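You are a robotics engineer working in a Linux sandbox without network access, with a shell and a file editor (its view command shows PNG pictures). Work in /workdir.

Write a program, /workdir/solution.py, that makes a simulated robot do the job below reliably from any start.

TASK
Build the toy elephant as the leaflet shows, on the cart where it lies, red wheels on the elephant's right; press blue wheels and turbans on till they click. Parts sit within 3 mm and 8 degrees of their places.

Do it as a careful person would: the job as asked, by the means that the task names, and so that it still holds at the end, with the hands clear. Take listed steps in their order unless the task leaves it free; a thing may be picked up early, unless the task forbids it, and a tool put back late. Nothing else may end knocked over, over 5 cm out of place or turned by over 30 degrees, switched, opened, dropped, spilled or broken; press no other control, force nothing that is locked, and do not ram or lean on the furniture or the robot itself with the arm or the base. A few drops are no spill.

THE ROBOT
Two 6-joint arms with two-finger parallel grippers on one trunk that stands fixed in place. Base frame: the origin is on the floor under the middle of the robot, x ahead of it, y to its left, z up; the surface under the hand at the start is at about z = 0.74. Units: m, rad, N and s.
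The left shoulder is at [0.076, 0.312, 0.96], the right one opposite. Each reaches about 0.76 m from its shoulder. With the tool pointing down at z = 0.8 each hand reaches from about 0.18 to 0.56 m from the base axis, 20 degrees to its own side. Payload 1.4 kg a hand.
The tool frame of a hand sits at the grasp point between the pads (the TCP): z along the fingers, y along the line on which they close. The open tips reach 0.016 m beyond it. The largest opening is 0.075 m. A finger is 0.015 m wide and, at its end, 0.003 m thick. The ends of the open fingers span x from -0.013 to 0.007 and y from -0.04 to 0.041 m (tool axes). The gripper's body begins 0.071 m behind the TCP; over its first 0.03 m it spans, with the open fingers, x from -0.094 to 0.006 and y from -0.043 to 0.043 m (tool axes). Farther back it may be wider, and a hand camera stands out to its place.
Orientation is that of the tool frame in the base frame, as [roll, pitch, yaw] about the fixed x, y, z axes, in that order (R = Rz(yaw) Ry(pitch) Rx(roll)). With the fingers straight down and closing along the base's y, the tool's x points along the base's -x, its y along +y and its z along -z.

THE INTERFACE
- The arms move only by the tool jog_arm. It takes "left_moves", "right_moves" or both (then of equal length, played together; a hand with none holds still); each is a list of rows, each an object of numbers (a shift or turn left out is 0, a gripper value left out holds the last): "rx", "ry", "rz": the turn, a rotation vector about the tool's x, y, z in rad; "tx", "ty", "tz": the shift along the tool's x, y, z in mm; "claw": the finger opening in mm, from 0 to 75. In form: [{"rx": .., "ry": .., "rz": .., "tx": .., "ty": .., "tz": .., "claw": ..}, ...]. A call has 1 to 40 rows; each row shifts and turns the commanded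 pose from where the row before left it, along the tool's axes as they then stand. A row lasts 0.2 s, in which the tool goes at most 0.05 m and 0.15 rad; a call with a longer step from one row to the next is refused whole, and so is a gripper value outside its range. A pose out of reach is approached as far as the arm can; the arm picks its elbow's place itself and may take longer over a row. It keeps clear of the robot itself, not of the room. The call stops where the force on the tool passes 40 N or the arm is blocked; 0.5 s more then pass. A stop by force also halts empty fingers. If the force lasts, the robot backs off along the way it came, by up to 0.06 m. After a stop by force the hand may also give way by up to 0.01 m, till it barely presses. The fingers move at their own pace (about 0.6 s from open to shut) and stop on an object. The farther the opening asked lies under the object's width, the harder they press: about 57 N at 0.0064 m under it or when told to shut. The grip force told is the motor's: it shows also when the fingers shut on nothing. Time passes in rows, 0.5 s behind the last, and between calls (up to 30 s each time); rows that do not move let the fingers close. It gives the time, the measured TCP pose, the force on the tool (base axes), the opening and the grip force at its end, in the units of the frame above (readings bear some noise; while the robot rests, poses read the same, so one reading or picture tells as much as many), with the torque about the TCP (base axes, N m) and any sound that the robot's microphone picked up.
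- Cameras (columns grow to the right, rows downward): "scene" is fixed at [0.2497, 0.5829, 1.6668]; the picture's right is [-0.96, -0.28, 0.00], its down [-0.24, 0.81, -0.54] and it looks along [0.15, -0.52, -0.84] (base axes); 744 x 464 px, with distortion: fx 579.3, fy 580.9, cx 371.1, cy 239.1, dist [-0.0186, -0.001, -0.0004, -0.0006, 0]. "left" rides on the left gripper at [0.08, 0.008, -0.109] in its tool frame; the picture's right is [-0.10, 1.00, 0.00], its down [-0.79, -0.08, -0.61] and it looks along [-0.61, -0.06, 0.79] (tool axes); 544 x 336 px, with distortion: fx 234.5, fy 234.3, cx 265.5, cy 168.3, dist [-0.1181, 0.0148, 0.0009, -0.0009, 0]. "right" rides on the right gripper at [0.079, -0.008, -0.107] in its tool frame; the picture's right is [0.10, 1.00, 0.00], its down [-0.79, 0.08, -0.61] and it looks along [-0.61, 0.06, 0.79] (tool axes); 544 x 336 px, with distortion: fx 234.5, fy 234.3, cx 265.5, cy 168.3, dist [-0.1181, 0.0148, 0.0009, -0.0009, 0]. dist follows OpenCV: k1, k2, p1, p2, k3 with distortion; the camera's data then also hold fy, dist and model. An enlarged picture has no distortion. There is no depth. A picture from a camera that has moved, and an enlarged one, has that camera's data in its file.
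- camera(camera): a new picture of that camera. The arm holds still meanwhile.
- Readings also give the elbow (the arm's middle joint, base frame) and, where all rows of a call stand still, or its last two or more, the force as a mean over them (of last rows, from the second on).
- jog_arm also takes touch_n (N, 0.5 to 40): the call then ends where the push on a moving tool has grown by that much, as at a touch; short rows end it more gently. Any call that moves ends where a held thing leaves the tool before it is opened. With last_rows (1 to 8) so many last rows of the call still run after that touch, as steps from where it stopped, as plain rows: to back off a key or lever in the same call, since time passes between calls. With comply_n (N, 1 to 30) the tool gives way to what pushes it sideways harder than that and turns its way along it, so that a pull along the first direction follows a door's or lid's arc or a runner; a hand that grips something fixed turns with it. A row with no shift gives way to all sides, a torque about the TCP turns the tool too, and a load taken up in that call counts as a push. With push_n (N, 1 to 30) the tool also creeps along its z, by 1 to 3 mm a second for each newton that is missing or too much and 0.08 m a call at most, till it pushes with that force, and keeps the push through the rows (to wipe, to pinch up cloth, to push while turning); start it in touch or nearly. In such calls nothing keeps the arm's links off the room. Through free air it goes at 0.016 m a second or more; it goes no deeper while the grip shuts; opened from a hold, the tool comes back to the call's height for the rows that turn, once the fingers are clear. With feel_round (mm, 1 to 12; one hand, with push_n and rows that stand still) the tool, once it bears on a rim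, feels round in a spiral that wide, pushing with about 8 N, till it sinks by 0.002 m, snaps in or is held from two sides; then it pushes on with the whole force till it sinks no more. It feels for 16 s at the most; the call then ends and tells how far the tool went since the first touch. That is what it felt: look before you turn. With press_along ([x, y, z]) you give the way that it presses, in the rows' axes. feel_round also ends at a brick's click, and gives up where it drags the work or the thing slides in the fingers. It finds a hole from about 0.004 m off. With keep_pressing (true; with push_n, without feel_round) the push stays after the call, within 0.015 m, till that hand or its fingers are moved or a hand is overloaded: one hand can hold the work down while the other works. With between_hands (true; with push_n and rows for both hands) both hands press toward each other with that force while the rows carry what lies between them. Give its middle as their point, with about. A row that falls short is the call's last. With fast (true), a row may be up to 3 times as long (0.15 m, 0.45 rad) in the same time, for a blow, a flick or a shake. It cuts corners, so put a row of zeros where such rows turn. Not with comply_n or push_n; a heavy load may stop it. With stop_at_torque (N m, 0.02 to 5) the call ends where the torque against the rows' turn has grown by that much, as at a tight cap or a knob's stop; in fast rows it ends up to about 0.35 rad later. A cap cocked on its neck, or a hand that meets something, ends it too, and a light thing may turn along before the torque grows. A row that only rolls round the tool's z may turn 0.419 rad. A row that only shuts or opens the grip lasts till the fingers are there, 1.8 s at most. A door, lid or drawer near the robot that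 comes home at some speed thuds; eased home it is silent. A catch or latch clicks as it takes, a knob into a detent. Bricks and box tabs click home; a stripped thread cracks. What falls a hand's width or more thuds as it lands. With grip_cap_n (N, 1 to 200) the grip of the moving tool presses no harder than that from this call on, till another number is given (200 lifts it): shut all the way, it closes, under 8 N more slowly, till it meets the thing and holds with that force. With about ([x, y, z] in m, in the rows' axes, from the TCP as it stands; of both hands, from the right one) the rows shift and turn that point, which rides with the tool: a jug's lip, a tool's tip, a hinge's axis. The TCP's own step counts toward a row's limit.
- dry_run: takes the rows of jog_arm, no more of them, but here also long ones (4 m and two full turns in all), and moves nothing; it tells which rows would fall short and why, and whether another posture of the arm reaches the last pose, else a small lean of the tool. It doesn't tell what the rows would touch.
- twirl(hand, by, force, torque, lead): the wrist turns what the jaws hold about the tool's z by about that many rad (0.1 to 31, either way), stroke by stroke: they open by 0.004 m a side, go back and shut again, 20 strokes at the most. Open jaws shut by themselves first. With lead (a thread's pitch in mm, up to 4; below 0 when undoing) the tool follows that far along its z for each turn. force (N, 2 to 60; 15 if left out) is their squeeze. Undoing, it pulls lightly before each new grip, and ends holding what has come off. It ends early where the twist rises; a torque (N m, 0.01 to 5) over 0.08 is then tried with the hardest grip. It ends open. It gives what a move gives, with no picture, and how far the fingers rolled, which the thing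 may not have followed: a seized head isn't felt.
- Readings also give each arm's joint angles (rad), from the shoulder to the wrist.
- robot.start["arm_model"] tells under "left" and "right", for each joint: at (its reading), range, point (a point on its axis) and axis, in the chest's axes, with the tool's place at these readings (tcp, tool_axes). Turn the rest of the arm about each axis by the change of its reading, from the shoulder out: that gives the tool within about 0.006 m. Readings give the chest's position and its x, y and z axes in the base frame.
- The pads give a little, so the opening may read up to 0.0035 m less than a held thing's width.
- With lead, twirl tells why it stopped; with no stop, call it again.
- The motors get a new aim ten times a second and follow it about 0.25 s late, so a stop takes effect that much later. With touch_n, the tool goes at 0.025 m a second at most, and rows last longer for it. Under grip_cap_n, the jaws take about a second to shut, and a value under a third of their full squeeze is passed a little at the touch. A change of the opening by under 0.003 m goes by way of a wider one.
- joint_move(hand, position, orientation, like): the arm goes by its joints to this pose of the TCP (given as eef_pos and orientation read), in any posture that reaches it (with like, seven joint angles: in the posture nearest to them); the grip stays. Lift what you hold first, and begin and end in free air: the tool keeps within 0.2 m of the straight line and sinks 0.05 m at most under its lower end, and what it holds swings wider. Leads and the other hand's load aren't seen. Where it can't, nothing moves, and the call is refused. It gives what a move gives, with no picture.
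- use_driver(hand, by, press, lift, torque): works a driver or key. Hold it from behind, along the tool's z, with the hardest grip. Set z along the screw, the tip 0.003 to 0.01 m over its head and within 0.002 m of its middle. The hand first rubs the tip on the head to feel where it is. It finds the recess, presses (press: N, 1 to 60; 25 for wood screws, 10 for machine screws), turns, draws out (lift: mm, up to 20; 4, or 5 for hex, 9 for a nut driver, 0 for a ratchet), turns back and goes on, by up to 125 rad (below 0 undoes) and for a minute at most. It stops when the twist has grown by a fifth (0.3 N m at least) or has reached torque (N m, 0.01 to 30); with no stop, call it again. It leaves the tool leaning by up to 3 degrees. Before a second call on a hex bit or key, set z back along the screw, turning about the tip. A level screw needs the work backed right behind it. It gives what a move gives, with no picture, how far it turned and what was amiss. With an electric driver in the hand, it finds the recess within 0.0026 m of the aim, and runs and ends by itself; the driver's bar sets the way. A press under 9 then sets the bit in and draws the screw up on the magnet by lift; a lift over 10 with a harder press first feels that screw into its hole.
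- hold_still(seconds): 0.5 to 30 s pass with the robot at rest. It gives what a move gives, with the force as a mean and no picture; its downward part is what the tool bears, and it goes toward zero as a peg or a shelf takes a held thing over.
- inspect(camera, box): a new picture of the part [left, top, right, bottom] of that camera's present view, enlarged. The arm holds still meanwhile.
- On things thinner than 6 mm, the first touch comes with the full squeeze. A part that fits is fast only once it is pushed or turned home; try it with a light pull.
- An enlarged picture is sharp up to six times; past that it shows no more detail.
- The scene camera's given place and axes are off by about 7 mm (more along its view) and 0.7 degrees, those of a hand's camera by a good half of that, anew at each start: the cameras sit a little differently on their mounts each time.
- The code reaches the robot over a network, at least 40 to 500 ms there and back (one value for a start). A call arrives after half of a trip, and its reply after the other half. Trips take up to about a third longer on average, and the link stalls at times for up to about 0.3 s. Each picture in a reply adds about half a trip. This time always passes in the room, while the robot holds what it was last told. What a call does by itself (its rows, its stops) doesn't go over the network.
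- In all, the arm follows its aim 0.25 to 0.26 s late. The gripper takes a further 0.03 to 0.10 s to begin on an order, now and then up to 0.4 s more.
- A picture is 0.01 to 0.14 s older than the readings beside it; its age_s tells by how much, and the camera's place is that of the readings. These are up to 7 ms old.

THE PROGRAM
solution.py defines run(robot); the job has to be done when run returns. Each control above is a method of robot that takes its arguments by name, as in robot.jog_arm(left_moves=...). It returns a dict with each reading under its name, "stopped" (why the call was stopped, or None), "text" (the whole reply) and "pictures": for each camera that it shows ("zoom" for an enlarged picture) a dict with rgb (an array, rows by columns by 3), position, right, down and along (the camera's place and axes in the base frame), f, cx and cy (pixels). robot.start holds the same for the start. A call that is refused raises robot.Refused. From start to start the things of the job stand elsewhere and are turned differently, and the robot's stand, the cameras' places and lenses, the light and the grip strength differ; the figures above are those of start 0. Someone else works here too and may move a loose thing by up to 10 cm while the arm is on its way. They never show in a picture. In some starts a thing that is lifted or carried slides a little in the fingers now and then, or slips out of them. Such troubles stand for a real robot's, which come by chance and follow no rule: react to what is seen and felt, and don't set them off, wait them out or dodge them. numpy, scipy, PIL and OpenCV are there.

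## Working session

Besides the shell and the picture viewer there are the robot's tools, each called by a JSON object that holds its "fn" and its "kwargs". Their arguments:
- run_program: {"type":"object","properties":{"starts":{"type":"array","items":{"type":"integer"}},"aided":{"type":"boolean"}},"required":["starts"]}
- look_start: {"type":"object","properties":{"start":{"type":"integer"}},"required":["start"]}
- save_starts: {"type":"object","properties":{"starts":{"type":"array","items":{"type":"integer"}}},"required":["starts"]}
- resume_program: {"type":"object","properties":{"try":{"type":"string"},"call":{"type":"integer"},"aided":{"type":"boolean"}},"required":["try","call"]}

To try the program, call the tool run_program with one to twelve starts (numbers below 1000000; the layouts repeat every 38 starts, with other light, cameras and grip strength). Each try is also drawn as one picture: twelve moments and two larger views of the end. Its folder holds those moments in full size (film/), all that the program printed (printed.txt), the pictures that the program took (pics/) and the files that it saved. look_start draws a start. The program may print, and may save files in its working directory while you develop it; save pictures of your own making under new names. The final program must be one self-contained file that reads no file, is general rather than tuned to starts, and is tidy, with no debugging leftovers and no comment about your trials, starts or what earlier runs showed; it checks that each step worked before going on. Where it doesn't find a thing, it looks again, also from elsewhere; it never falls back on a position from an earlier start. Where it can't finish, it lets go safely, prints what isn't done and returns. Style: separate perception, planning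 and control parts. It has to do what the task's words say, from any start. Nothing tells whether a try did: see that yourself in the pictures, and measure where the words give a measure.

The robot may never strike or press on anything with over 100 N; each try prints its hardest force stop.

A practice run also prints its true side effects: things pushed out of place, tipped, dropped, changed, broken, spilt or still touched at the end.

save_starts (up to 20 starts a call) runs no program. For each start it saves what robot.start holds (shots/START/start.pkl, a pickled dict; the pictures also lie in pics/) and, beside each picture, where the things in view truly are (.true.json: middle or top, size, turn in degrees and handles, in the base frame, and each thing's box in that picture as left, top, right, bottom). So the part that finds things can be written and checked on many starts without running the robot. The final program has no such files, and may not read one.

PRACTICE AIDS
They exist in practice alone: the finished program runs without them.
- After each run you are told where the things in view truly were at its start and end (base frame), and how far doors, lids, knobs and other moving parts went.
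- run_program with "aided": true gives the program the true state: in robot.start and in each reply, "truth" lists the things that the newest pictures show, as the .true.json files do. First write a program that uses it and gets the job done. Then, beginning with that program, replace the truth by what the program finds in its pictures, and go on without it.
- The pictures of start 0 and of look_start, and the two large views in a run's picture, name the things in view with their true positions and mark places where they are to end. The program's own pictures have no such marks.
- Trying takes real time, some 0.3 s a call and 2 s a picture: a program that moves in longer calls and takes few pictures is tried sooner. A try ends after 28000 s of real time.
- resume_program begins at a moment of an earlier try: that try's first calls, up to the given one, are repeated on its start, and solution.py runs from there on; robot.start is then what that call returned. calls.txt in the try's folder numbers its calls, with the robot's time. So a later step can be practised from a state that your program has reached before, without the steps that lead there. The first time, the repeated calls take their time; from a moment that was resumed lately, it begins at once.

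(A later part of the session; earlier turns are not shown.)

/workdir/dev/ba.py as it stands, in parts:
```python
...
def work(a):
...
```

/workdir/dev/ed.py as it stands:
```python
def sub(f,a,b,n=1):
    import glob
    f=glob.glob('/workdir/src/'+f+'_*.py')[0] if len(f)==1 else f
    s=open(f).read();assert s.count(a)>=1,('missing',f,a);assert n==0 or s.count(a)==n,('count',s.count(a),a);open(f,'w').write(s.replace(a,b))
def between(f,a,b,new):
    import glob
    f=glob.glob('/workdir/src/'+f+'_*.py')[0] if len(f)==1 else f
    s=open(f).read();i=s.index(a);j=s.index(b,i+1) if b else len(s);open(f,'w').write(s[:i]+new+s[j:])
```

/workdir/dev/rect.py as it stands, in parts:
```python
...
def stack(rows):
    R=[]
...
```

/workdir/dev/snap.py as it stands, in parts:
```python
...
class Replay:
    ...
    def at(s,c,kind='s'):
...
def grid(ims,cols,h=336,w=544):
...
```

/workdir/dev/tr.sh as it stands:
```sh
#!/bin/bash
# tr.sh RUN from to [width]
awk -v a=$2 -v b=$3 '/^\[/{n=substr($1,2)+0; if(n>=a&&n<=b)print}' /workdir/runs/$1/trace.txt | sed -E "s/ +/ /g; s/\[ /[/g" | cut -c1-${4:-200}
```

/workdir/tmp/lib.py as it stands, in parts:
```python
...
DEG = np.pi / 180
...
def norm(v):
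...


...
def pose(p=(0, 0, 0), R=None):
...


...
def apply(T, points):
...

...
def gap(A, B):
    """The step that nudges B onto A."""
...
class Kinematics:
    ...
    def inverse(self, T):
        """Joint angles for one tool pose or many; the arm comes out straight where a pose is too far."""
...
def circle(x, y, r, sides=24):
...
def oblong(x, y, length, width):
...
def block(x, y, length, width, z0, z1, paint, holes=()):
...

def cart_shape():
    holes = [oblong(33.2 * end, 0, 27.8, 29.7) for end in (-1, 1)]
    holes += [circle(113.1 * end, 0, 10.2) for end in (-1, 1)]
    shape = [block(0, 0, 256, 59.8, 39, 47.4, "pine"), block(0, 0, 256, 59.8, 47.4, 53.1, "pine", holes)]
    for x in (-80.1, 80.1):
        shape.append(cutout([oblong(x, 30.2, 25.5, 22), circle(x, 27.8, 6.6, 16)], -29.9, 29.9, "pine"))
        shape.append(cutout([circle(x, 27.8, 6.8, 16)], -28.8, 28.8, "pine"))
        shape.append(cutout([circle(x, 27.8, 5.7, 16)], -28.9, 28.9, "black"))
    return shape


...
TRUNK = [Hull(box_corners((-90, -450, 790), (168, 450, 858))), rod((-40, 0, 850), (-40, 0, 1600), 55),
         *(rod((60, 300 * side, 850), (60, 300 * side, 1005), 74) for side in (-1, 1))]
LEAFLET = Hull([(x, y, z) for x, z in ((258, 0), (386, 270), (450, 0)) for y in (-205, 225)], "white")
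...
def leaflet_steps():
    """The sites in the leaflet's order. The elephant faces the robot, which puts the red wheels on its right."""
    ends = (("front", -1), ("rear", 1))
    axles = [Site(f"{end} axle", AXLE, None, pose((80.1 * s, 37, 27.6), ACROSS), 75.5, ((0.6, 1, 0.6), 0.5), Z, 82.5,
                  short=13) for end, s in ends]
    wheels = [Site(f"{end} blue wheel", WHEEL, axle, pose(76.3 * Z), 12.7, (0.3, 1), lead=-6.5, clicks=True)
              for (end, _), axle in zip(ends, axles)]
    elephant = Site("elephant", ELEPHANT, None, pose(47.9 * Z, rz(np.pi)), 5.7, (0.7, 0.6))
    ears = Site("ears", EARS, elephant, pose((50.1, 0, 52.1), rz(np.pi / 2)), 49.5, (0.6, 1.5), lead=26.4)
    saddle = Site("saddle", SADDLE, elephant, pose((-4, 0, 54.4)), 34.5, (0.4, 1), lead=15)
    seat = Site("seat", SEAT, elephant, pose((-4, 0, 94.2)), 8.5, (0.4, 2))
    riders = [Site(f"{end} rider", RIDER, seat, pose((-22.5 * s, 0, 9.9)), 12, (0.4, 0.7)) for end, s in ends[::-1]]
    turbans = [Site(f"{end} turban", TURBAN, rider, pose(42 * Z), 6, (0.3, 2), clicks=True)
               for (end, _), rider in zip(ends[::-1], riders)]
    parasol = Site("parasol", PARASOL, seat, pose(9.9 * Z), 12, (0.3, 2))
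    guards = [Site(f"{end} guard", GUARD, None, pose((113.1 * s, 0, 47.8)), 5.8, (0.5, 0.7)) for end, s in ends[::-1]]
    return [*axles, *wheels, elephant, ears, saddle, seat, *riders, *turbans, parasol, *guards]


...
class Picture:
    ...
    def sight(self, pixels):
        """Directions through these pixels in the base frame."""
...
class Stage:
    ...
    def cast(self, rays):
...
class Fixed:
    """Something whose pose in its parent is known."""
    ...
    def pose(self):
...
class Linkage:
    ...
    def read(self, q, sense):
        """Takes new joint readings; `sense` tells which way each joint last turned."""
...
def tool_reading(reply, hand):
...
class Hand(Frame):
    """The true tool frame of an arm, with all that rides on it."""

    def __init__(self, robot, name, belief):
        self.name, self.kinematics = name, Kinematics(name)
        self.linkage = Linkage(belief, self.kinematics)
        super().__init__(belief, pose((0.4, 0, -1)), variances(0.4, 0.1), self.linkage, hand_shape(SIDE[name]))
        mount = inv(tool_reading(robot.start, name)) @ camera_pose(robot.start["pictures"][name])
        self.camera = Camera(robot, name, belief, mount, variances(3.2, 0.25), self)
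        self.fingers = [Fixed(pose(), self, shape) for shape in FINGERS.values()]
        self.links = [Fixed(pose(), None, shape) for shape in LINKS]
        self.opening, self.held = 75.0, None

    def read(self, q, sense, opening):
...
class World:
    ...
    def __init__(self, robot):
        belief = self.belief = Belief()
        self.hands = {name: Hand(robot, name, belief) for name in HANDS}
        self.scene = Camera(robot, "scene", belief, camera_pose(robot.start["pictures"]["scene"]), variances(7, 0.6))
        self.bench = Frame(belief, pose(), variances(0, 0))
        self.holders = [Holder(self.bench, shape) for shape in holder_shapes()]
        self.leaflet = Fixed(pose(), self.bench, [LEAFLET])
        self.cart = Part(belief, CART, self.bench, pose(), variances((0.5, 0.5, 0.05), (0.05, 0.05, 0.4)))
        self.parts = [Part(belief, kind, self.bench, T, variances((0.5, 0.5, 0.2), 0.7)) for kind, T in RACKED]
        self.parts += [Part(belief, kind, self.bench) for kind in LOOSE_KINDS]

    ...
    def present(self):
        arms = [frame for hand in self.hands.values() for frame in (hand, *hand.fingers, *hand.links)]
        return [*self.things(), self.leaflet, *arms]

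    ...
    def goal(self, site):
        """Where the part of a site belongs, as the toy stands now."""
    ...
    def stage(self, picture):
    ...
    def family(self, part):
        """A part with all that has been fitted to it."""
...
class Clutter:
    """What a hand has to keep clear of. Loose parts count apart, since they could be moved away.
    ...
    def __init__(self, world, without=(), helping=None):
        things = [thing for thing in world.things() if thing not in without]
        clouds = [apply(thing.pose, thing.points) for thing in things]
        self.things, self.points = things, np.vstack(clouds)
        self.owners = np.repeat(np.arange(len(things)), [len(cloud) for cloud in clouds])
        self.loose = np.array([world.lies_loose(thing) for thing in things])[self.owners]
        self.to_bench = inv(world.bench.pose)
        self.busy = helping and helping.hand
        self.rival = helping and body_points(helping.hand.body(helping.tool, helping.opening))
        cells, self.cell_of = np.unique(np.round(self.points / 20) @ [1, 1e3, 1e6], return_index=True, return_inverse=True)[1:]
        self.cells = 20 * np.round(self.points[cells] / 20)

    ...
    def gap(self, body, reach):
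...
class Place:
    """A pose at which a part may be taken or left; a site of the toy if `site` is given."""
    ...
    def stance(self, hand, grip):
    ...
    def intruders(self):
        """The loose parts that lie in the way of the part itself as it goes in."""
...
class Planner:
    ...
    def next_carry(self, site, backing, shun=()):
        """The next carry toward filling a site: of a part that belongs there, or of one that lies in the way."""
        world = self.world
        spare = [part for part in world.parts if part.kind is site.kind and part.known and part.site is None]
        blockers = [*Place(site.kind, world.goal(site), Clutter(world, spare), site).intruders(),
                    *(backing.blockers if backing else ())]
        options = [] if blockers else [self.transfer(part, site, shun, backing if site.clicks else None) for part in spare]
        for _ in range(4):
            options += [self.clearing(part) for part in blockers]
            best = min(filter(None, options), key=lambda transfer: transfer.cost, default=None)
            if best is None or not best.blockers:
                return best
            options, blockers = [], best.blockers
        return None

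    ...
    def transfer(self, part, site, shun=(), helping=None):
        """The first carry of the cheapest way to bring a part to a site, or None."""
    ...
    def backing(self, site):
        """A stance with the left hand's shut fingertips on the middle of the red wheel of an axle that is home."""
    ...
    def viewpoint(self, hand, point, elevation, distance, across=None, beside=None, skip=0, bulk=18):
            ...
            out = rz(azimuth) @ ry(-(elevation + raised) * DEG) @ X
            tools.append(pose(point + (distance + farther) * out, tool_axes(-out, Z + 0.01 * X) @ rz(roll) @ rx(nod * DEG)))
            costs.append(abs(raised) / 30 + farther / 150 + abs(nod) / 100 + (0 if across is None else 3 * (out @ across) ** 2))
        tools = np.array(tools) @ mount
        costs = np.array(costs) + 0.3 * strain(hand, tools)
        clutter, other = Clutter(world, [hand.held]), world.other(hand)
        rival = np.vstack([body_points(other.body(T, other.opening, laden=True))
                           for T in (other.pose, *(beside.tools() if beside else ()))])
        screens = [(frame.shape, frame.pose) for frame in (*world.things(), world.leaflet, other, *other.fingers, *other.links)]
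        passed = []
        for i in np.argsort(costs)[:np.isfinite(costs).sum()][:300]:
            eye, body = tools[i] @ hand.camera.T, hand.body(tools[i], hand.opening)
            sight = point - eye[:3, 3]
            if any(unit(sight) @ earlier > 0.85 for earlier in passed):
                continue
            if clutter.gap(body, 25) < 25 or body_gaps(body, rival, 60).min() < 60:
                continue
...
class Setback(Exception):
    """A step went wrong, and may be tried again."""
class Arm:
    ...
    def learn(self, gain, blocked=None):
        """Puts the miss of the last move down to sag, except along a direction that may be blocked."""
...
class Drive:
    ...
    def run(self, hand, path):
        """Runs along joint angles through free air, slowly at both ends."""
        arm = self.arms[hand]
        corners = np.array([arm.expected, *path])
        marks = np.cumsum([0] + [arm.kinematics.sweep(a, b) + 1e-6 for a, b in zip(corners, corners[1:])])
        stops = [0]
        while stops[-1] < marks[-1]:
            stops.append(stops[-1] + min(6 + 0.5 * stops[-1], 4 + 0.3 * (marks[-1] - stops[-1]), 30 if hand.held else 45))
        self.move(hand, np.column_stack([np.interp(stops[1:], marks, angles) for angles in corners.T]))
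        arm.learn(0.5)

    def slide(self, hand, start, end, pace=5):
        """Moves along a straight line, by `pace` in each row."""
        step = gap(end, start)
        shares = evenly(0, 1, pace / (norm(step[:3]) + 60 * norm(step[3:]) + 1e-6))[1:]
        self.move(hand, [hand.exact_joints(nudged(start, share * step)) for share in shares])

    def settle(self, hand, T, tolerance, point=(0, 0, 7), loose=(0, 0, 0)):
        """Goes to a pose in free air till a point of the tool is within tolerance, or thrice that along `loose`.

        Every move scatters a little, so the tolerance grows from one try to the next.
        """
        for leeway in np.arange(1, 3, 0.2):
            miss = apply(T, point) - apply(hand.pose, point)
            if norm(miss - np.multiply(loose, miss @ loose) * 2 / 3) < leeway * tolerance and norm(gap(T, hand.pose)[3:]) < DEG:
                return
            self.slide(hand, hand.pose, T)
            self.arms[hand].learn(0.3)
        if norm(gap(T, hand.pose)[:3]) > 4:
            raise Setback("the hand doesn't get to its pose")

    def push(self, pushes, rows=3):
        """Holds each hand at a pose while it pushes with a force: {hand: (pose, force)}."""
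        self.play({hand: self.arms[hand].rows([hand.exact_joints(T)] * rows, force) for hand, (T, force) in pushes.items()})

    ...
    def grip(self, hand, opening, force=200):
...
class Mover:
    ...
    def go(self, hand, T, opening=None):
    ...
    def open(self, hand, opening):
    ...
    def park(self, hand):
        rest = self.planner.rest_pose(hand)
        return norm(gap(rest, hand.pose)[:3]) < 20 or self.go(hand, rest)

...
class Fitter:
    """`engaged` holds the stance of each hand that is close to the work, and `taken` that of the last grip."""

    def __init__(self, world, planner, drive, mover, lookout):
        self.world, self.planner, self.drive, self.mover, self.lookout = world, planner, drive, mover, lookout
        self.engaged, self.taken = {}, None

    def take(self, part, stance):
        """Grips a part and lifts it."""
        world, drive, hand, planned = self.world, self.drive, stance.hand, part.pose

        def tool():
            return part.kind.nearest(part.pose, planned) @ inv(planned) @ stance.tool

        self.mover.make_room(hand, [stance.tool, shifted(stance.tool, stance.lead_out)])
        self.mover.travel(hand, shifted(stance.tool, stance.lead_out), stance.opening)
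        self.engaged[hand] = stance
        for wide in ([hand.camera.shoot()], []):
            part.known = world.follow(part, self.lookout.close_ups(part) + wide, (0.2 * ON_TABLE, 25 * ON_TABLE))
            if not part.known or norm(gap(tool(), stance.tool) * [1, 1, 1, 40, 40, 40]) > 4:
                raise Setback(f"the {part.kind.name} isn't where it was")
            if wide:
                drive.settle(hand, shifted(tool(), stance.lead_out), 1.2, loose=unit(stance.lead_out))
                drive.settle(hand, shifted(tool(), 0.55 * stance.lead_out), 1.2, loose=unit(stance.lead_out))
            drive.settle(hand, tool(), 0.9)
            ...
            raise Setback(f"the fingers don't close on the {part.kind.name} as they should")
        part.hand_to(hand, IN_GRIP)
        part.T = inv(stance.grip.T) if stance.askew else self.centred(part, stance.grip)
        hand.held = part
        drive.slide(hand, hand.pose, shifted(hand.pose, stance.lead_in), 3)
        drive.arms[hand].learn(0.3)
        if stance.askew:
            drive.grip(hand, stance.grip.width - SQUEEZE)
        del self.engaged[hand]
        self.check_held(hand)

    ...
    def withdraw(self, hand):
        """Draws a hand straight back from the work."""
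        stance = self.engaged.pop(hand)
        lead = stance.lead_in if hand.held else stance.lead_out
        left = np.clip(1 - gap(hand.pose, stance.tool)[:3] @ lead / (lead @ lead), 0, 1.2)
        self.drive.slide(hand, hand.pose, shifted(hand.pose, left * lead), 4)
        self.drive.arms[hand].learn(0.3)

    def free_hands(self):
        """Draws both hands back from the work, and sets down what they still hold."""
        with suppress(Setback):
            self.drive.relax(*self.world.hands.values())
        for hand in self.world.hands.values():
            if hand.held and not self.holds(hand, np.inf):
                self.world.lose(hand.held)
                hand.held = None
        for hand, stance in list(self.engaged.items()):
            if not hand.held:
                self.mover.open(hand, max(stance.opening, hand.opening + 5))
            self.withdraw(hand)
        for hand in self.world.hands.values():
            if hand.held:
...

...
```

```bash
cd /workdir && cat dev/log.py dev/state.py dev/hooks.py dev/snap.py dev/t18.py dev/t25.py dev/moves.py dev/calls.py dev/sh.py; df -h /workdir | tail -1; nproc; free -g
```

```text
import pickle as _pk
class Logged:
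    def __init__(s,robot):
        s._r=robot;s.start=robot.start;s.Refused=robot.Refused
        s._f=open('log.pkl','wb');s._w('start',{},robot.start)
    def _w(s,n,kw,r):
        d=dict(r)
        d['pictures']={k:{a:b for a,b in v.items() if a!='rgb'} for k,v in r.get('pictures',{}).items()}
        _pk.dump((n,kw,d),s._f);s._f.flush()
    def __getattr__(s,n):
        f=getattr(s._r,n)
        def g(**kw):
            r=f(**kw);s._w(n,kw,r);return r
        return g

def get_state(w):
    M=w.belief.members;S=[]
    for m in M:
        d={k:v for k,v in vars(m).items() if k in('T','errors','q','load','slack','known','opening')}
        for k in('parent','held'):
            if hasattr(m,k):d[k]=None if getattr(m,k) is None else M.index(getattr(m,k))
        if hasattr(m,'site'):d['site']=m.site and m.site.name
        if isinstance(m,Hand):d['fixed']=[f.T for f in m.fingers+m.links]
        S.append(d)
    import copy
    return copy.deepcopy((w.belief.P,S))
def set_state(w,state):
    import copy
    w.belief.P,S=copy.deepcopy(state);M=w.belief.members
    for m,d in zip(M,S):
        for k,v in d.items():
            if k in('parent','held'):v=None if v is None else M[v]
            if k=='site':v=next((s for s in SITES if s.name==v),None)
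            if k=='fixed':
                for f,T in zip(m.fingers+m.links,v):f.T=T
            else:setattr(m,k,v)
        m.memo=None

import time as _time, traceback as _tb, functools as _ft
np.set_printoptions(precision=1, suppress=True, linewidth=200)
class _G: depth=0; calls=0; t=0; truth=[]; n=0; b=None; t0=_time.time(); pics=True; last=None
_G.out=open('trace.txt','w')
def _say(*a): print(f'[{_G.calls}]'+' '*_G.depth,*a,flush=True,file=_G.out)
_print=print
def print(*a,**k):
    if not k:_say('##',*a)
    else:_print(*a,**k)
def _name(a):
    if isinstance(a,Part): return a.kind.name
    if isinstance(a,(Hand,Site,Camera)): return a.name
    if isinstance(a,Stance): return f'<{a.hand.name} c{a.cost:.1f} z{a.tool[:3,2].round(2).tolist()} x{a.tool[:3,0]} at{a.tool[:3,3]} o{a.opening:.0f}{" askew"*int(a.askew)}>'
    if isinstance(a,Transfer): return f'<{a.part.kind.name} {a.cost:.1f} to {a.place.site.name if a.place.site else a.place.T[:3,3]}>'
    if isinstance(a,(bool,np.bool_,int,float,type(None))): return f'{a:.1f}' if isinstance(a,float) else str(a)
    return '.'
def _trace(cls,name,after=None,before=True):
    f=getattr(cls,name)
    def g(self,*a,**k):
        if before:_say(name,*map(_name,a))
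        _G.depth+=1
        try:r=f(self,*a,**k)
        finally:_G.depth-=1
        if after:
            s=after(self,r,*a)
            if s is not None:_say(f' {name} ->',s)
        return r
    setattr(cls,name,g)
_TN={'axle':'axle','wheel':'blue wheel','elephant':'wooden elephant'}
def _err(p):
    c=[np.array(t['centre'])*1e3 for t in _G.truth if 'centre' in t and t['name'].endswith(_TN.get(p.kind.name,p.kind.name))]
    return min((p.centre-x for x in c),key=norm) if c else ''
def _sheet(tag,w,pictures):
    if not _G.pics or not pictures:return
    views=w.belief.predict(pictures,w.present(),w.things()+[f for h in w.hands.values() for f in (h,*h.fingers)],np.zeros(len(w.belief.P)));ims=[]
    for pic in pictures:
        im=np.clip(pic.rgb,0,255).astype(np.uint8).copy()
        for f,o,J in views:
            if o.picture is pic:
                o.search(3);o.evidence(np.zeros(6),0)
                for u,k in zip(o.pixels,o.weights):cv2.circle(im,tuple(int(v) for v in np.round(u*16)),14,(0,255,0) if k>.5 else (255,0,255),-1,cv2.LINE_AA,4)
        ims.append(cv2.resize(im,(im.shape[1]*380//im.shape[0],380),interpolation=cv2.INTER_AREA))
    _G.n+=1;cv2.imwrite(f'v{_G.calls:04d}_{tag}.jpg',np.hstack(ims)[...,::-1],[1,88])
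_fit=World.fit
def _fit2(self,*a,**k):
    _G.last=_fit(self,*a,**k);_G.fits.append(_G.last);del _G.fits[:-3];return _G.last
_G.fits=[];World.fit=_fit2
def _followed(w,r,p,pics,strays):
    _sheet(p.kind.name,w,pics)
    d=np.sqrt(np.abs(np.diag(w.belief.doubt(p,w.bench))))
    return f"{p.kind.name} {r} "+' / '.join(' '.join(f'{o.picture.mount.name[0]}{o.support:.2f}x{len(o.points)}' for o in f.outlines(p)) for f in _G.fits[-len(strays):])+f' err{_err(p)} sd{d[:3].round(2).tolist()}'+(f' inhand{p.T[:3,3]}{p.T[:3,2].round(3).tolist()} w{p.parent.opening:.1f}' if isinstance(p.parent,Hand) else '')
def _observed(w,r,pics):
    _sheet('obs',w,pics);return f'{pics[0].mount.name} {r.support(*w.things()):.2f}x{r.count(*w.things())} cart{_err(w.cart)}'
def _state(i,r,*a):
    m=i.miss();return f'{_name(r)} {a[0]:.1f} d={i.distance():.1f} lat{m-i.way*(m@i.way)} F{np.array(_G.reply[i.hand.name+"_contact_force"])}'
_follow=World.follow
def _follow2(w,p,pics,strays,**k):
    if pics:_dump(f's{_G.calls:04d}',dict(world=get_state(w),part=w.belief.members.index(p),calls=[q.call for q in pics],strays=strays,truth=_G.truth))
    return _follow(w,p,pics,strays,**k)
World.follow=_follow2
_pinit=Picture.__init__
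def _pinit2(s,*a):_pinit(s,*a);s.call=_G.calls
Picture.__init__=_pinit2
def _dump(n,d):
    import gzip,os
    os.makedirs('snap',exist_ok=True);_pk.dump(d,gzip.open(f'snap/{n}.gz','wb',1))
_advance=Builder.advance
def _advance2(b,site):
    _dump(f'a{_G.calls:04d}',dict(world=get_state(b.world),arms={h.name:{k:v for k,v in vars(a).items() if isinstance(v,np.ndarray)} for h,a in b.drive.arms.items()}))
    _say('ADVANCE',site.name,f't={_G.reply["t"]:.0f} real={_time.time()-_G.t0:.0f} cpu={_time.process_time():.0f}');return _advance(b,site)
Builder.advance=_advance2
_trace(World,'follow',_followed,False);_trace(World,'observe',_observed,False)
_trace(World,'find',lambda w,r,p,pic,*a:f'{p.kind.name} {r} {pic.mount.name} {_err(p) if r else ""} {p.centre if r else ""} up{p.pose[2,2]:.2f}',False)
_trace(World,'find_fingers',lambda w,r,h:f'{r} {h.camera.T[:3,3]}',False)
_trace(Planner,'next_carry',lambda s,r,*a:_name(r))
_trace(Planner,'path',lambda s,r,*a:None if r else 'NO PATH',False)
_trace(Lookout,'view',lambda s,r,h,p,*a:f'{h.name} {r} {h.camera.pose[:3,3]-p}',False)
for _n in ('take','bring','set_down','insert','back'):_trace(Fitter,_n)
for _n in ('settle','feed','stir','lean'):_trace(Insertion,_n,_state,False)
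def _sits(b,r,p):
    if p.site:
        m=gap(p.pose,p.kind.nearest(b.world.goal(p.site),p.pose));return f'{p.site.name} {m[:3]} {m[3:]/DEG}'
    return 'LOST'
_trace(Builder,'inspect',_sits,False);_trace(Fitter,'put_back')
class _Spy(Logged):
    def _w(s,n,kw,r):
        Logged._w(s,n,kw,r);_G.calls+=n!='start'
        if r.get('truth') and (n in('camera','inspect')):_G.truth=r['truth']+[t for t in _G.truth if t['name'] not in {u['name'] for u in r['truth']}]
        if 't' in r:_G.reply=r
        for l in r['text'].split('\n'):
            if not l.startswith(('left_','right_','t:','chest','truth','taken','left joints','right joints')) and 'of its own' not in l:_say('!!',l[:300])
_run=run
def run(robot):
    try:_run(_Spy(robot))
    except Exception:_say('EXC',_tb.format_exc()[-500:])
    _print(*[l for l in open('trace.txt') if '##' in l or 'EXC' in l][-6:],end='',sep='');_say('END robot time',_G.reply['t'],'cpu',round(_time.process_time()))
from off import *
import gzip
exec(open('/workdir/dev/state.py').read())
class Replay:
    def __init__(s,run):
        s.dir='/workdir/runs/'+run;L,P=load(run);s.P={p['call']:p for p in P};s.L=L
        s.start=dict(L[0][2]);s.start['pictures']={k:dict(v,rgb=cv2.imread(f'{s.dir}/pics/000_{k}.png')[...,::-1]) for k,v in s.start['pictures'].items()}
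        s.w=World(s);s.calls=sorted(int(f[-7:-3]) for f in glob.glob(s.dir+'/snap/s*'))
    def pic(s,c):
        p=s.P[c];return Picture(dict(p,rgb=rgb(p)),s.w.scene if p['camera']=='scene' else s.w.hands[p['camera']].camera)
    def at(s,c,kind='s'):
        d=pickle.load(gzip.open(f'{s.dir}/snap/{kind}{c:04d}.gz'));set_state(s.w,d['world']);s.d=d
        if kind=='s':return s.w.belief.members[d['part']],[s.pic(k) for k in d['calls']],d['strays']
def sheet(w,pics,part=None,sc=1,raw=False):
    views=w.belief.predict(pics,w.present(),[part] if part else w.things(),np.zeros(len(w.belief.P)))
    for f,o,J in views:o.search(3);o.evidence(np.zeros(6),0)
    return [im for p in pics for im in ([overlay(p,[],sc)] if raw else [])+[overlay(p,views,sc)]]
def grid(ims,cols,h=336,w=544):
    ims=[cv2.resize(i,(w,h),interpolation=cv2.INTER_AREA) for i in ims]
    while len(ims)%cols:ims.append(0*ims[0])
    save('/workdir/tmp/v.png',np.vstack([np.hstack(ims[i:i+cols]) for i in range(0,len(ims),cols)]))
from snap import *
import collections
res=collections.defaultdict(list);rnd=np.random.default_rng(1)
for run in sys.argv[1:]:
    R=Replay(run);w=R.w
    for c in R.calls:
        part,pics,strays=R.at(c);part.loosen(strays[0]);f=w.fit(pics,[part]);pos=f.best_support(part)
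        allv=[o.support for o in f.outlines(part) if len(o.points)>30]
        part,pics,strays=R.at(c);held=isinstance(part.parent,Hand)
        a=rnd.uniform(0,6.3);d=(part.kind.radius+25)*np.array([np.cos(a),np.sin(a),0]) if not held else 25*unit([np.cos(a),0,abs(np.sin(a))])
        part.T=shifted(part.T,d);part.loosen(strays[-1]);f=w.fit(pics,[part]);neg=f.best_support(part)*(norm(f.x[part.slots][:3]+d)>8)
        res[part.kind.name,held].append((pos,neg,np.mean(allv or [pos])))
for k,v in res.items():
    v=np.array(v);print(k,len(v),'pos',np.sort(v[:,0])[:4],v[:,0].mean().round(2),'all',v[:,2].mean().round(2),'neg',np.sort(v[:,1])[::-1][:4])
from snap import *
r=Replay(sys.argv[1]);ims=[]
for c in sys.argv[2:]:
    p,pics,st=r.at(int(c));r.w.follow(p,pics,st[:1]);ims+=sheet(r.w,pics[:2],None,2,True)
grid(ims,2,460,744)
from load import *
import sys
L,P=load(sys.argv[1]);seen={}
for c,(n,kw,r) in enumerate(L):
    for t in r.get('truth') or []:
        if 'centre' in t and sys.argv[2] in t['name']:
            k=(tuple(t['centre']),t.get('yaw'),t.get('tilt'))
            seen.setdefault(k,[]).append(c)
a,b=(int(sys.argv[3]),int(sys.argv[4])) if len(sys.argv)>3 else (0,1e9)
for k,v in seen.items():
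    if v[-1]>=a and v[0]<=b:print(v[0],v[-1],k)
from load import *
import sys
np.set_printoptions(precision=1,suppress=True,linewidth=200)
L,P=load(sys.argv[1]);h=sys.argv[2]
for c in range(int(sys.argv[3]),int(sys.argv[4])+1):
    n,kw,r=L[c]
    if n=='jog_arm' and h+'_moves' in kw:
        rows=kw[h+'_moves']
        print(c,len(rows),np.array([sum(x.get(k,0) for x in rows) for k in('tx','ty','tz')]),np.array(r[h+'_eef_pos'])*1e3,np.degrees(r[h+'_joint angles'] if h+'_joint angles' in r else r[h+'_joints'])[[0,1,3,4,5,6]],r[h+'_contact_force'],r[h+'_gripper_width'],[ (t['centre'],t.get('yaw'),t.get('tilt')) for t in r.get('truth') or [] if len(sys.argv)>5 and sys.argv[5] in t['name']])
import sys,glob,cv2,numpy as np
run=glob.glob('/workdir/runs/'+sys.argv[1])[0];rows=[];W=1850;tiles=[]
for a in sys.argv[2:]:
    for f in sorted(glob.glob(f'{run}/v{int(a):04d}_*.jpg')):
        im=cv2.imread(f);cv2.putText(im,f.split('/')[-1],(3,14),0,.5,(0,255,255),1);tiles.append(im[:,:W])
row=[]
for t in tiles+[None]:
    if t is None or sum(x.shape[1] for x in row)+t.shape[1]>W:
        r=np.hstack(row);rows.append(r);row=[]
    row.append(t)
w=max(r.shape[1] for r in rows)
cv2.imwrite('/workdir/tmp/v.png',np.vstack([np.pad(r,((0,0),(0,w-r.shape[1]),(0,0))) for r in rows]))
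/dev/vda        252G  4.4G   77G   6% /
2
               total        used        free      shared  buff/cache   available
Mem:               3           0           3           0           0           3
Swap:              0           0           0
```

```bash
cd /workdir && cp -r src tmp/src_022 && cat > tmp/e.py <<'EOF'
from ed import *
# 1 guards
between('c','def cart_shape():','    for x in (-80.1, 80.1):','''def cart_shape():
    pockets = [oblong(33.2 * end, 0, 27.8, 29.7) for end in (-1, 1)]
    holes = [circle(113.1 * end, 0, 10.2) for end in (-1, 1)]
    shape = [block(0, 0, 256, 59.8, *layer) for layer in
             ((39, 43.1, "pine"), (43.1, 47.4, "pine", holes), (47.4, 53.1, "pine", holes + pockets))]
''')
sub('c','pose((113.1 * s, 0, 47.8)), 5.8, (0.5, 0.7))','pose((113.1 * s, 0, 43.2)), 10.2, (0.6, 0.7))')
# 2 occupant
sub('g','''        world = self.world
        spare = [part for part in world.parts if part.kind is site.kind and part.known and part.site is None]
        blockers = [*Place(site.kind, world.goal(site), Clutter(world, spare), site).intruders(),
                    *(backing.blockers if backing else ())]
        options = [] if blockers else [self.transfer(part, site, shun, backing if site.clicks else None) for part in spare]
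''','''        world, kind, goal = self.world, site.kind, self.world.goal(site)
        spare = [part for part in world.parts if part.kind is kind and part.known and part.site is None]
        awry = [part for part in spare if norm(part.centre - apply(goal, kind.centre)) < kind.radius]
        blockers = [*Place(kind, goal, Clutter(world, awry), site).intruders(), *(backing.blockers if backing else ())]
        helping = backing if site.clicks else None
        options = [] if blockers else [self.transfer(part, site, shun, helping) for part in awry or spare]
''')
sub('g','''        things = [thing for thing in world.things() if thing not in without]
''','''        without = [kin for part in without for kin in world.family(part)]
        things = [thing for thing in world.things() if thing not in without]
''')
# 3 settle
between('h','        for leeway in np.arange(1, 3, 0.2):','    def push(','''        arm = self.arms[hand]
        sag = arm.sag
        for attempt in range(10):
            miss = apply(T, point) - apply(hand.pose, point)
            if norm(miss) > (4 + 14 * 0.7 ** attempt if attempt else 80):
                arm.sag = sag
                raise Setback("the hand doesn't get to its pose")
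            close = norm(miss - np.multiply(loose, miss @ loose) * 2 / 3) < (1 + 0.2 * attempt) * tolerance
            if close and norm(gap(T, hand.pose)[3:]) < DEG:
                return
            self.slide(hand, hand.pose, T)
            arm.learn(0.3)

''')
# 4 engaged
sub('f','''    """The true tool frame of an arm, with all that rides on it."""''','''    """The true tool frame of an arm, with all that rides on it; `engaged` is its stance while it is close to the work."""''')
sub('f','self.opening, self.held = 75.0, None','self.opening, self.held, self.engaged = 75.0, None, None')
sub('i','return norm(gap(rest, hand.pose)[:3]) < 20 or self.go(hand, rest)','return not hand.engaged and (norm(gap(rest, hand.pose)[:3]) < 20 or self.go(hand, rest))')
sub('j','''    """`engaged` holds the stance of each hand that is close to the work, and `taken` that of the last grip."""''','''    """Handles one part at a time; `taken` is the stance of the last grip."""''')
sub('j','self.engaged, self.taken = {}, None','self.taken = None')
sub('j','self.engaged[hand] = stance','hand.engaged = stance',0)
sub('j','del self.engaged[hand]','hand.engaged = None')
sub('j','        stance = self.engaged.pop(hand)\n','        stance, hand.engaged = hand.engaged, None\n')
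sub('j','''        for hand, stance in list(self.engaged.items()):
            if not hand.held:
                self.mover.open(hand, max(stance.opening, hand.opening + 5))
            self.withdraw(hand)
''','''            if hand.engaged and not hand.held:
                self.mover.open(hand, max(hand.engaged.opening, hand.opening + 5))
        for hand in self.world.hands.values():
            if hand.engaged:
                self.withdraw(hand)
''')
# 6 occluders
sub('f','''        self.leaflet = Fixed(pose(), self.bench, [LEAFLET])
''','''        self.screens = [Fixed(pose(), self.bench, [LEAFLET]), Fixed(pose(), None, TRUNK)]
''')
sub('f','[*self.things(), self.leaflet, *arms]','[*self.things(), *self.screens, *arms]')
sub('g','world.leaflet, other,','*world.screens, other,')
EOF
PYTHONPATH=dev python tmp/e.py; grep -n "leaflet" dev/*.py | head; grep -n "##" runs/022_start8/trace.txt | head -20; grep -n "view -> .* False" runs/022_*/trace.txt | cut -c1-150 | head -40
```

```text
dev/leaf.py:17:cv2.imwrite('tmp/leaflet.png',out)
dev/t5.py:10:L,P=load('008_start15');print([t for p in P for t in p['truth'] if 'leaflet' in t['name']][:1]);print({(t['name'],tuple(np.round(np.array(t['centre'])*1e3-[433,180,740]).tolist()),tuple(t['size'])) for p in P for t in p['truth'] if t['name'].split()[-1] not in SHAPES})
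215:[417] ## Setback at the seat: stopped in row 13 (left hand): the held thing left the tool; the commanded pose is now the measured one
292:[526] ## Setback at the rear rider: the rider isn't where it was
332:[565] ## Setback at the saddle: the saddle isn't where it was
386:[628] ## Setback at the saddle: no way to do it was found
440:[689] ## Setback at the saddle: no way to do it was found
494:[750] ## Setback at the saddle: no way to do it was found
495:[751] ## Stopped, since no way to do it was found. Not done: saddle, rear rider, front rider, rear turban, front turban, parasol, rear guard, front guard.
runs/022_start0/trace.txt:200:[447]   view -> right False [-297.  -511.   215.2]
runs/022_start10/trace.txt:209:[396]   view -> right False [-235.4 -151.5  177.3]
runs/022_start17/trace.txt:187:[407]   view -> right False [-389.2 -508.8  210.2]
runs/022_start2/trace.txt:135:[281]   view -> right False [-280.5 -510.3  310.9]
runs/022_start2/trace.txt:209:[441]   view -> right False [-284.2 -509.6  212.3]
runs/022_start4/trace.txt:324:[652]   view -> right False [-369.7 -560.7  163.7]
runs/022_start5/trace.txt:166:[357]   view -> right False [-295.  -471.2  312.6]
runs/022_start8/trace.txt:197:[385]   view -> right False [-234.3 -150.6  176.6]
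runs/022_start9/trace.txt:187:[364]   view -> right False [-240.7 -516.5  208.2]
```

```bash
cd /workdir && for s in "0 445 448" "10 394 397" "2 279 282" "4 645 670" "5 355 358"; do set -- $s; dev/tr.sh 022_start$1 $2 $3 220; echo; done; dev/tr.sh 022_start8 526 566 200
```

```text
[447] follow -> saddle True l0.65x160 s0.72x115 / l0.67x160 s0.69x116 err[0.3 0.6 0.5] sd[0.14, 0.14, 0.21] inhand[5.4 0.1 35.7][-0.171, -0.003, -0.985] w38.7
[447] insert <left c0.1 z[0.17, -0.0, -0.99] x[-1. 0. -0.2] at[436.2 79.6 879. ] o57> saddle
[447] view -> right False [-297. -511. 215.2]
[448] settle -> None 43.5 d=44.1 lat[-0.3 -0.8 -0. ] F[1.2 -0.3 0.7]

[396] follow -> saddle True l0.71x150 r0.72x160 s0.88x117 / l0.71x150 r0.72x160 s0.89x117 err[13.3 1.8 0.4] sd[0.12, 0.11, 0.12] inhand[4.3 0. 36.4][-0.168, 0.0, -0.986] w38.9
[396] insert <left c0.0 z[0.17, -0.0, -0.99] x[-1. 0. -0.2] at[399.7 182. 878.9] o57> saddle
[396] view -> right False [-235.4 -151.5 177.3]
[396] settle -> None 43.5 d=45.2 lat[0. 0.8 0. ] F[3.3 -0.9 2. ]
[397] settle -> None 38.5 d=39.7 lat[0.4 0.2 0. ] F[4.4 -1.1 1.2]

[281] follow -> elephant True l0.66x145 s0.75x160 / l0.77x150 s0.78x160 err[-4.4 -0.1 1.5] sd[0.14, 0.22, 0.22] inhand[-1.6 -3.8 109.3][0.017, 0.0, -1.0] w8.5
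[281] insert <left c0.0 z[-0.0, -0.01, -1.0] x[-0. 1. -0.] at[432.3 80.7 893.7] o27> elephant
[281] view -> right False [-280.5 -510.3 310.9]
[282] settle -> None 14.7 d=12.9 lat[-0.8 0.2 0. ] F[-1. 1.7 -2.2]

[648] follow -> turban True l0.90x71 / l0.89x64 err[6.5 -2.9 -0.1] sd[0.2, 0.26, 0.49] inhand[-2.5 -0.1 21. ][0.367, 0.0, -0.93] w19.6
[648] bring <turban 2.3 to front turban>
[652] follow -> turban True l0.68x52 / l0.78x80 err[5.2 -3.4 0.4] sd[0.2, 0.22, 0.61] inhand[-2.8 -0.1 19.8][0.461, 0.011, -0.887] w19.6
[652] insert <left c0.7 z[0.27, 0.26, -0.93] x[0.7 0.6 0.4] at[515.7 123.2 954. ] o39> front turban
[652] view -> right False [-369.7 -560.7 163.7]
[653] settle -> None 15.0 d=15.2 lat[-0.7 -0.4 -0. ] F[2.1 -2.3 -0.3]
[655] settle -> None 10.0 d=9.3 lat[-0.1 -0. -0. ] F[-2.3 2.1 -2.1]
[656] follow -> turban True l0.79x69 / l0.80x59 err[5.4 -3.7 0.9] sd[0.18, 0.2, 0.47] inhand[-2.9 -0.1 20. ][0.46, 0.014, -0.888] w19.6
[657] settle -> None 8.5 d=8.2 lat[-0. -0.2 -0. ] F[1.6 -2.8 0.2]
[658] feed -> True 0.0 d=2.4 lat[-0.3 -0.2 -0. ] F[0.9 -1.4 1. ]
[659] lean -> None 4.0 d=-0.2 lat[-2.5 -1.2 -0. ] F[-2.4 2.1 0.5]
[660] lean -> None 7.0 d=-2.3 lat[-2.2 0. -0. ] F[-5.1 4.2 5.5]
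[661] lean -> None 10.0 d=-3.3 lat[-2.9 -1.4 -0. ] F[2. -1.1 11. ]
[662] lean -> None 13.0 d=-4.6 lat[-3. -1.1 -0. ] F[-4.5 2.7 11.2]
[663] lean -> None 16.0 d=-4.9 lat[-2.9 -1.2 -0. ] F[-1.9 0.5 16.3]
[664] lean -> None 19.0 d=-5.7 lat[-3.2 -1.1 -0. ] F[-3.9 1.6 18.4]
[665] lean -> None 22.0 d=-6.5 lat[-3.9 -0.6 -0. ] F[-3.4 2.1 21.9]
[666] lean -> None 25.0 d=-8.8 lat[-4.6 -0.6 -0. ] F[-1.9 -1.2 25.9]
[667] ## Setback at the front turban: the front turban doesn't click
[669] put_back left
[670] follow -> turban True l0.78x72 / l0.80x58 / l0.80x60 err[5.6 -3.3 -0.1] sd[0.2, 0.23, 0.5] inhand[-2.9 -0.1 20.1][0.456, 0.015, -0.89] w19.6
[670] bring <turban 1.2 to [395.6 49.8 739.8]>

[357] follow -> elephant True l0.80x157 s0.76x160 / l0.81x159 s0.77x160 err[6.7 4. 0.4] sd[0.12, 0.18, 0.2] inhand[16.7 -3.8 104.5][-0.17, -0.003, -0.985] w8.6
[357] insert <left c0.0 z[-0.0, -0.18, -0.98] x[-0. 1. -0.2] at[442.7 37.8 894.2] o27> elephant
[357] view -> right False [-295. -471.2 312.6]
[358] settle -> None 14.7 d=15.4 lat[0. 0.4 -0. ] F[2.3 -1. -1.8]

[526] follow -> rider False l0.00x106 / l0.00x107 err[-1.2 -0.1 -0.1] sd[0.22, 0.2, 0.06]
[526] ## Setback at the rear rider: the rider isn't where it was
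[531] follow -> axle False / err[-2.3 0.2 0.7] sd[0.09, 0.08, 0.12]
[532] view -> left True [-177. 1.2 177. ]
[534] follow -> axle True l0.79x48 l0.76x23 / l0.74x49 l0.77x23 err[-0.7 0.6 0.3] sd[0.47, 0.14, 0.46]
[534] inspect -> front axle [1.2 0.6 -0.9] [-0.3 -0. 0.6]
[534] follow -> axle False / err[-2.2 1.2 0.8] sd[0.09, 0.09, 0.11]
[535] view -> left True [30.2 172.9 176.8]
[537] follow -> axle True l0.90x160 l0.87x160 / l0.90x160 l0.88x160 err[-1.8 1.3 0.7] sd[0.1, 0.13, 0.15]
[537] inspect -> rear axle [0.3 -0.1 -0.2] [-0. -0. -0.1]
[538] follow -> wheel True s0.84x130 / s0.84x134 err[-1.1 0.4 0.6] sd[0.13, 0.18, 0.19]
[538] inspect -> front blue wheel [-0.2 0.2 -0.4] [0.4 0. -0.2]
[538] follow -> wheel False / err[-2.1 1. 0.5] sd[0.21, 0.15, 0.19]
[539] view -> left True [-149.3 -54.1 157.8]
[541] follow -> wheel True l0.65x160 l0.68x75 / l0.69x160 l0.62x76 err[-1.9 1. 0.6] sd[0.17, 0.12, 0.17]
[541] inspect -> rear blue wheel [-0.3 0. -0.1] [-0.1 -0. 0.1]
[541] follow -> elephant False l0.89x30 l0.86x16 / l0.89x32 l0.86x16 err[-0.8 0.4 0.3] sd[0.08, 0.1, 0.09]
[542] view -> left True [-155.6 -130.6 202. ]
[544] follow -> elephant True l0.61x81 l0.65x55 / l0.59x84 l0.66x57 err[-0.7 0.4 0.3] sd[0.15, 0.16, 0.15]
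[544] inspect -> elephant [0.2 0.3 0.1] [0. 0.1 -0.1]
[545] follow -> ears False l0.70x63 / l0.75x52 err[-2.1 0.7 1.4] sd[0.14, 0.14, 0.15]
[546] view -> left True [-134.6 -112.5 174.8]
[548] follow -> ears True l0.79x64 l0.83x64 / l0.78x64 l0.84x67 err[-1.9 0.7 1.2] sd[0.16, 0.16, 0.17]
[548] inspect -> ears [0. 0.2 -0.3] [0. -0.2 0.1]
[548] follow -> saddle False / err[-1.5 0.9 0.4] sd[0.13, 0.14, 0.15]
[549] view -> left True [-27.6 166.5 167.9]
[551] follow -> saddle True l0.68x85 l0.73x70 / l0.78x86 l0.77x69 err[-1.6 1.3 0.2] sd[0.23, 0.39, 0.46]
[551] inspect -> saddle [0.5 -1.8 0.1] [-7.7 -1.2 0.6]
[552] follow -> seat True l0.58x113 / l0.59x112 err[-2.1 0.8 0.1] sd[0.14, 0.16, 0.15]
[552] inspect -> seat [-0.3 0.4 -0.1] [-0.1 0.1 -0.5]
[552] ADVANCE saddle t=996 real=1360 cpu=116
[554] follow -> turban False s0.00x160 / s0.00x160 err[-1.2 1.3 0.4] sd[0.21, 0.19, 0.09]
[557] find -> rider True scene [-0.9 0.1 -0.1] [197.1 55.1 763.9] up1.00
[558] find -> turban False scene up0.00
[559] view -> left True [18.2 112.7 310.8]
[560] observe -> left 0.74x503 cart[-2. 0.1 0.4]
[561] find -> turban True left [-1.4 1.2 0.5] [554.6 -63.8 748.5] up1.00
[561] next_carry saddle None .
[561] next_carry -> <saddle 1.0 to saddle>
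[561] take saddle <left c0.0 z[0.03, -0.13, -0.99] x[-1. -0. -0.] at[385.2 131.2 861.5] o57>
[565] follow -> saddle False l0.40x49 l0.50x46 / l0.18x39 l0.20x36 err[-1.8 1.3 0.1] sd[0.25, 0.25, 0.27]
[565] ## Setback at the saddle: the saddle isn't where it was
```

```bash
cd /workdir/dev && python t25.py 022_start8 551
```

```text
(no output)
```

View /workdir/tmp/v.png

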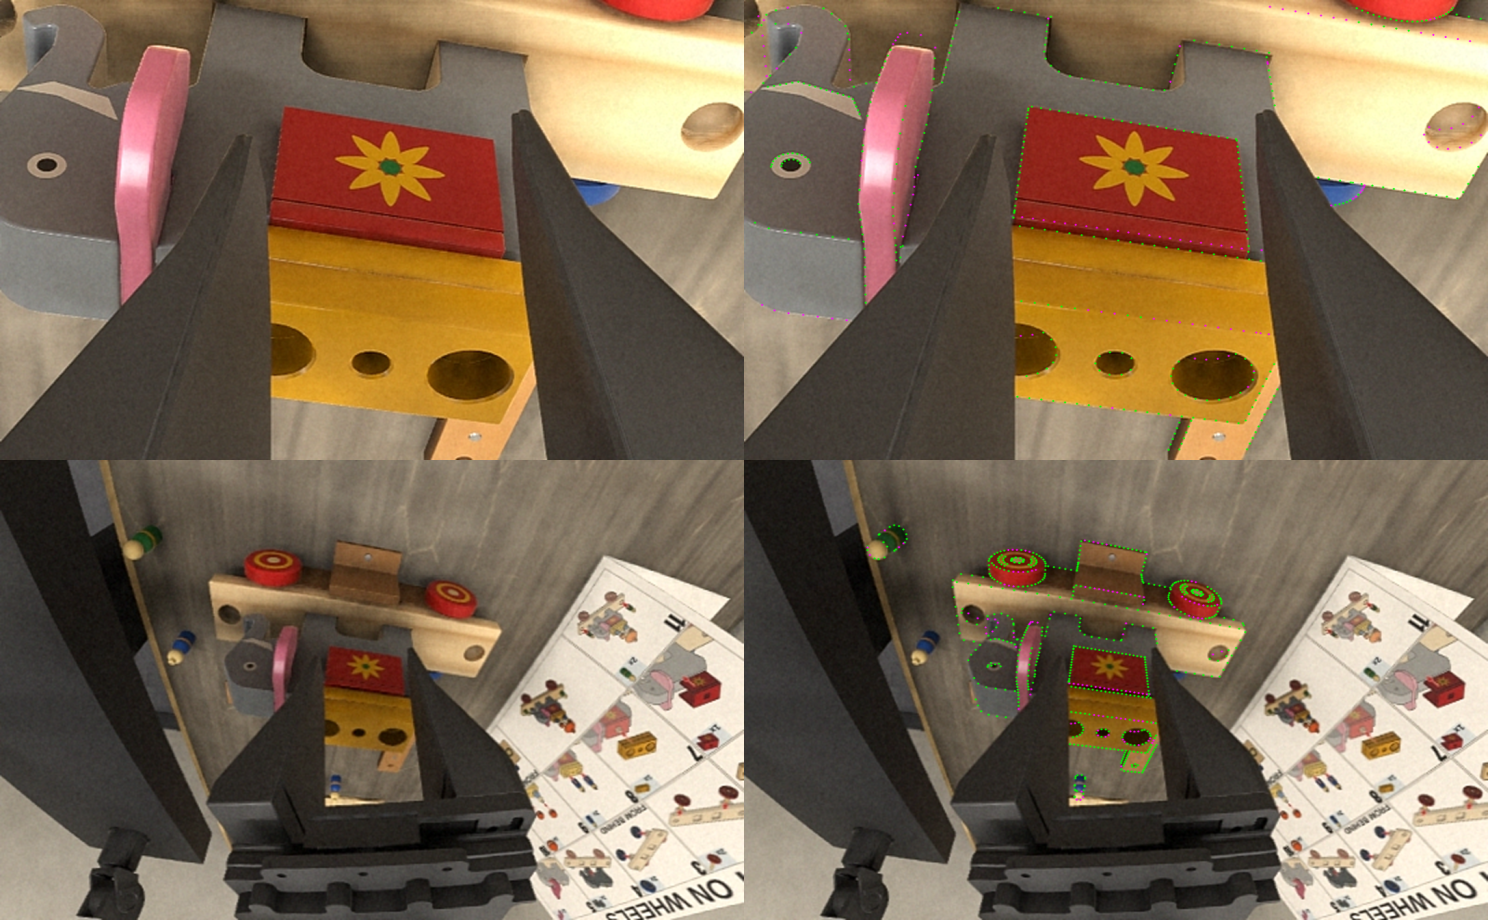

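```bash
cd /workdir/dev && grep -h "follow -> .* s0\.[01]" ../runs/022_*/trace.txt | cut -c1-90 | head -30; cat > t26.py <<'EOF'
from snap import *
ims=[]
for arg in sys.argv[1:]:
    run,c=arg.split(':');r=Replay(run);w=r.w
    p,pics,st=r.at(int(c))
    k=max(k for k,q in r.P.items() if k<=int(c) and q['camera']=='scene' and r.L[k][0]=='camera')
    rep=r.L[k][2]
    for j in range(k,0,-1):
        if 'left_eef_pos' in r.L[j][2]:rep=r.L[j][2];break
    for h in w.hands.values():h.read(h.kinematics.inverse(tool_reading(rep,h.name)),np.zeros(6),1e3*rep[h.name+'_gripper_width'])
    pic=r.pic(k);st=w.stage(pic);H,W=pic.rgb.shape[:2]
    g=np.stack(np.meshgrid(np.arange(0,W,2),np.arange(0,H,2)),-1)
    own=st.cast(pic.sight(g.reshape(-1,2)))[0].reshape(g.shape[:2])
    m=cv2.resize((own>=len(w.things())).astype(np.uint8),(W,H),interpolation=0)
    im=np.clip(pic.rgb*1.3,0,255).astype(np.uint8).copy();cv2.drawContours(im,cv2.findContours(m,cv2.RETR_LIST,1)[0],-1,(0,255,0),1);ims.append(im)
grid(ims,2,464,744)
EOF
python t26.py 022_start8:554 022_start8:518 022_start0:447 022_start4:648
```

```text
[165]  follow -> rider False s0.00x110 /  err[ 0.3  0.6 -0.3] sd[0.1, 0.14, 0.08]
[166]  follow -> turban False s0.16x104 / s0.17x104 err[-0.4  1.   0.1] sd[0.09, 0.13, 0.0
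[315]   follow -> wheel True r0.66x160 s0.00x155 / r0.65x160 s0.00x146 err[0.4 0.6 0.3] sd
[332]  follow -> turban True r0.82x142 s0.13x101 / r0.81x143 s0.13x100 err[-0.3  0.4  0.5]
[607]  follow -> turban False s0.00x100 / s0.00x100 err[-0.2  0.5  0.3] sd[0.04, 0.05, 0.0
[868]   follow -> axle False s0.07x160 / s0.84x160 err[ -5.7  -3.3 -20.5] sd[0.07, 0.07, 0
[872]   follow -> axle True l0.12x84 s0.06x160 l0.14x56 / l0.68x119 s0.83x160 l0.72x70 err
[874]   follow -> axle False l0.69x70 s0.16x160 / l0.88x128 s0.89x160 err[-4.6  1.5  3.2] 
[885]   follow -> elephant False s0.01x160 / s0.02x160 err[  -8.6 -104.1   46.2] sd[0.05, 
[889]   follow -> elephant False l0.02x69 s0.01x160 l0.03x51 / l0.10x47 s0.01x160 l0.19x42
[894]   follow -> elephant False r0.04x83 s0.03x160 r0.03x50 / r0.05x80 s0.03x160 r0.04x46
[899]   follow -> elephant False l0.01x97 s0.02x57 l0.02x80 / l0.06x100 s0.06x40 l0.08x71 
[904]   follow -> elephant False r0.03x67 s0.01x160 r0.07x68 / r0.09x50 s0.02x160 r0.10x51
[906]   follow -> ears False r0.08x87 s0.00x139 / r0.17x82 s0.00x137 err[ -8.9 -96.4 100.4
[911]   follow -> ears False l0.11x70 s0.00x126 l0.09x63 / l0.06x59 s0.04x107 l0.11x49 err
[916]   follow -> ears False r0.10x69 s0.01x139 r0.02x66 / r0.08x67 s0.02x147 r0.06x60 err
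[921]   follow -> ears False l0.01x103 s0.00x61 l0.02x100 / l0.08x68 s0.06x74 l0.09x62 err
[926]   follow -> ears False r0.07x86 s0.00x142 r0.08x81 / r0.12x95 s0.03x138 r0.16x55 err
[928]   follow -> saddle False r0.03x66 s0.00x88 / r0.07x101 s0.00x140 err[  -5.7 -110.2  
[933]   follow -> saddle False l0.00x87 s0.00x88 l0.00x52 / l0.01x77 s0.03x82 l0.00x32 err
[938]   follow -> saddle False r0.04x74 s0.00x88 r0.00x47 / r0.23x75 s0.01x80 r0.21x55 err
[943]   follow -> saddle False l0.00x83 s0.00x87 l0.00x64 / l0.01x87 s0.01x82 l0.00x61 err
[949]   follow -> saddle False r0.00x107 s0.00x87 r0.00x83 / r0.00x100 s0.02x84 r0.00x76 e
[951]   follow -> seat False r0.08x125 s0.04x143 / r0.13x107 s0.08x150 err[-74.1  73.6 127
[957]   follow -> seat False l0.05x113 s0.05x132 l0.04x94 / l0.01x60 s0.05x132 l0.00x42 er
[962]   follow -> seat False r0.01x125 s0.04x150 r0.03x113 / r0.02x126 s0.22x151 r0.03x106
[967]   follow -> seat False l0.10x80 s0.06x68 l0.05x74 / l0.14x74 s0.07x57 l0.29x54 err[-
[972]   follow -> seat False r0.02x105 s0.07x150 r0.06x93 / r0.04x107 s0.15x152 r0.05x93 e
[974]   follow -> rider False r0.01x90 s0.00x78 / r0.01x91 s0.03x85 err[122.6 -68.6 165.6]
[979]   follow -> rider False l0.03x84 s0.01x79 l0.06x42 / l0.06x60 s0.04x80 l0.13x20 err[Traceback (most recent call last):
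  File "/workdir/dev/t26.py", line 5, in <module>
    p,pics,st=r.at(int(c))
              ~~~~^^^^^^^^
  File "/workdir/dev/snap.py", line 12, in at
    d=pickle.load(gzip.open(f'{s.dir}/snap/{kind}{c:04d}.gz'));set_state(s.w,d['world']);s.d=d
                  ~~~~~~~~~^^^^^^^^^^^^^^^^^^^^^^^^^^^^^^^^^^
    binary_file = GzipFile(filename, gz_mode, compresslevel)
    fileobj = self.myfileobj = builtins.open(filename, mode or 'rb')
                               ~~~~~~~~~~~~~^^^^^^^^^^^^^^^^^^^^^^^^
FileNotFoundError: [Errno 2] No such file or directory: '/workdir/runs/022_start8/snap/s0518.gz'
```

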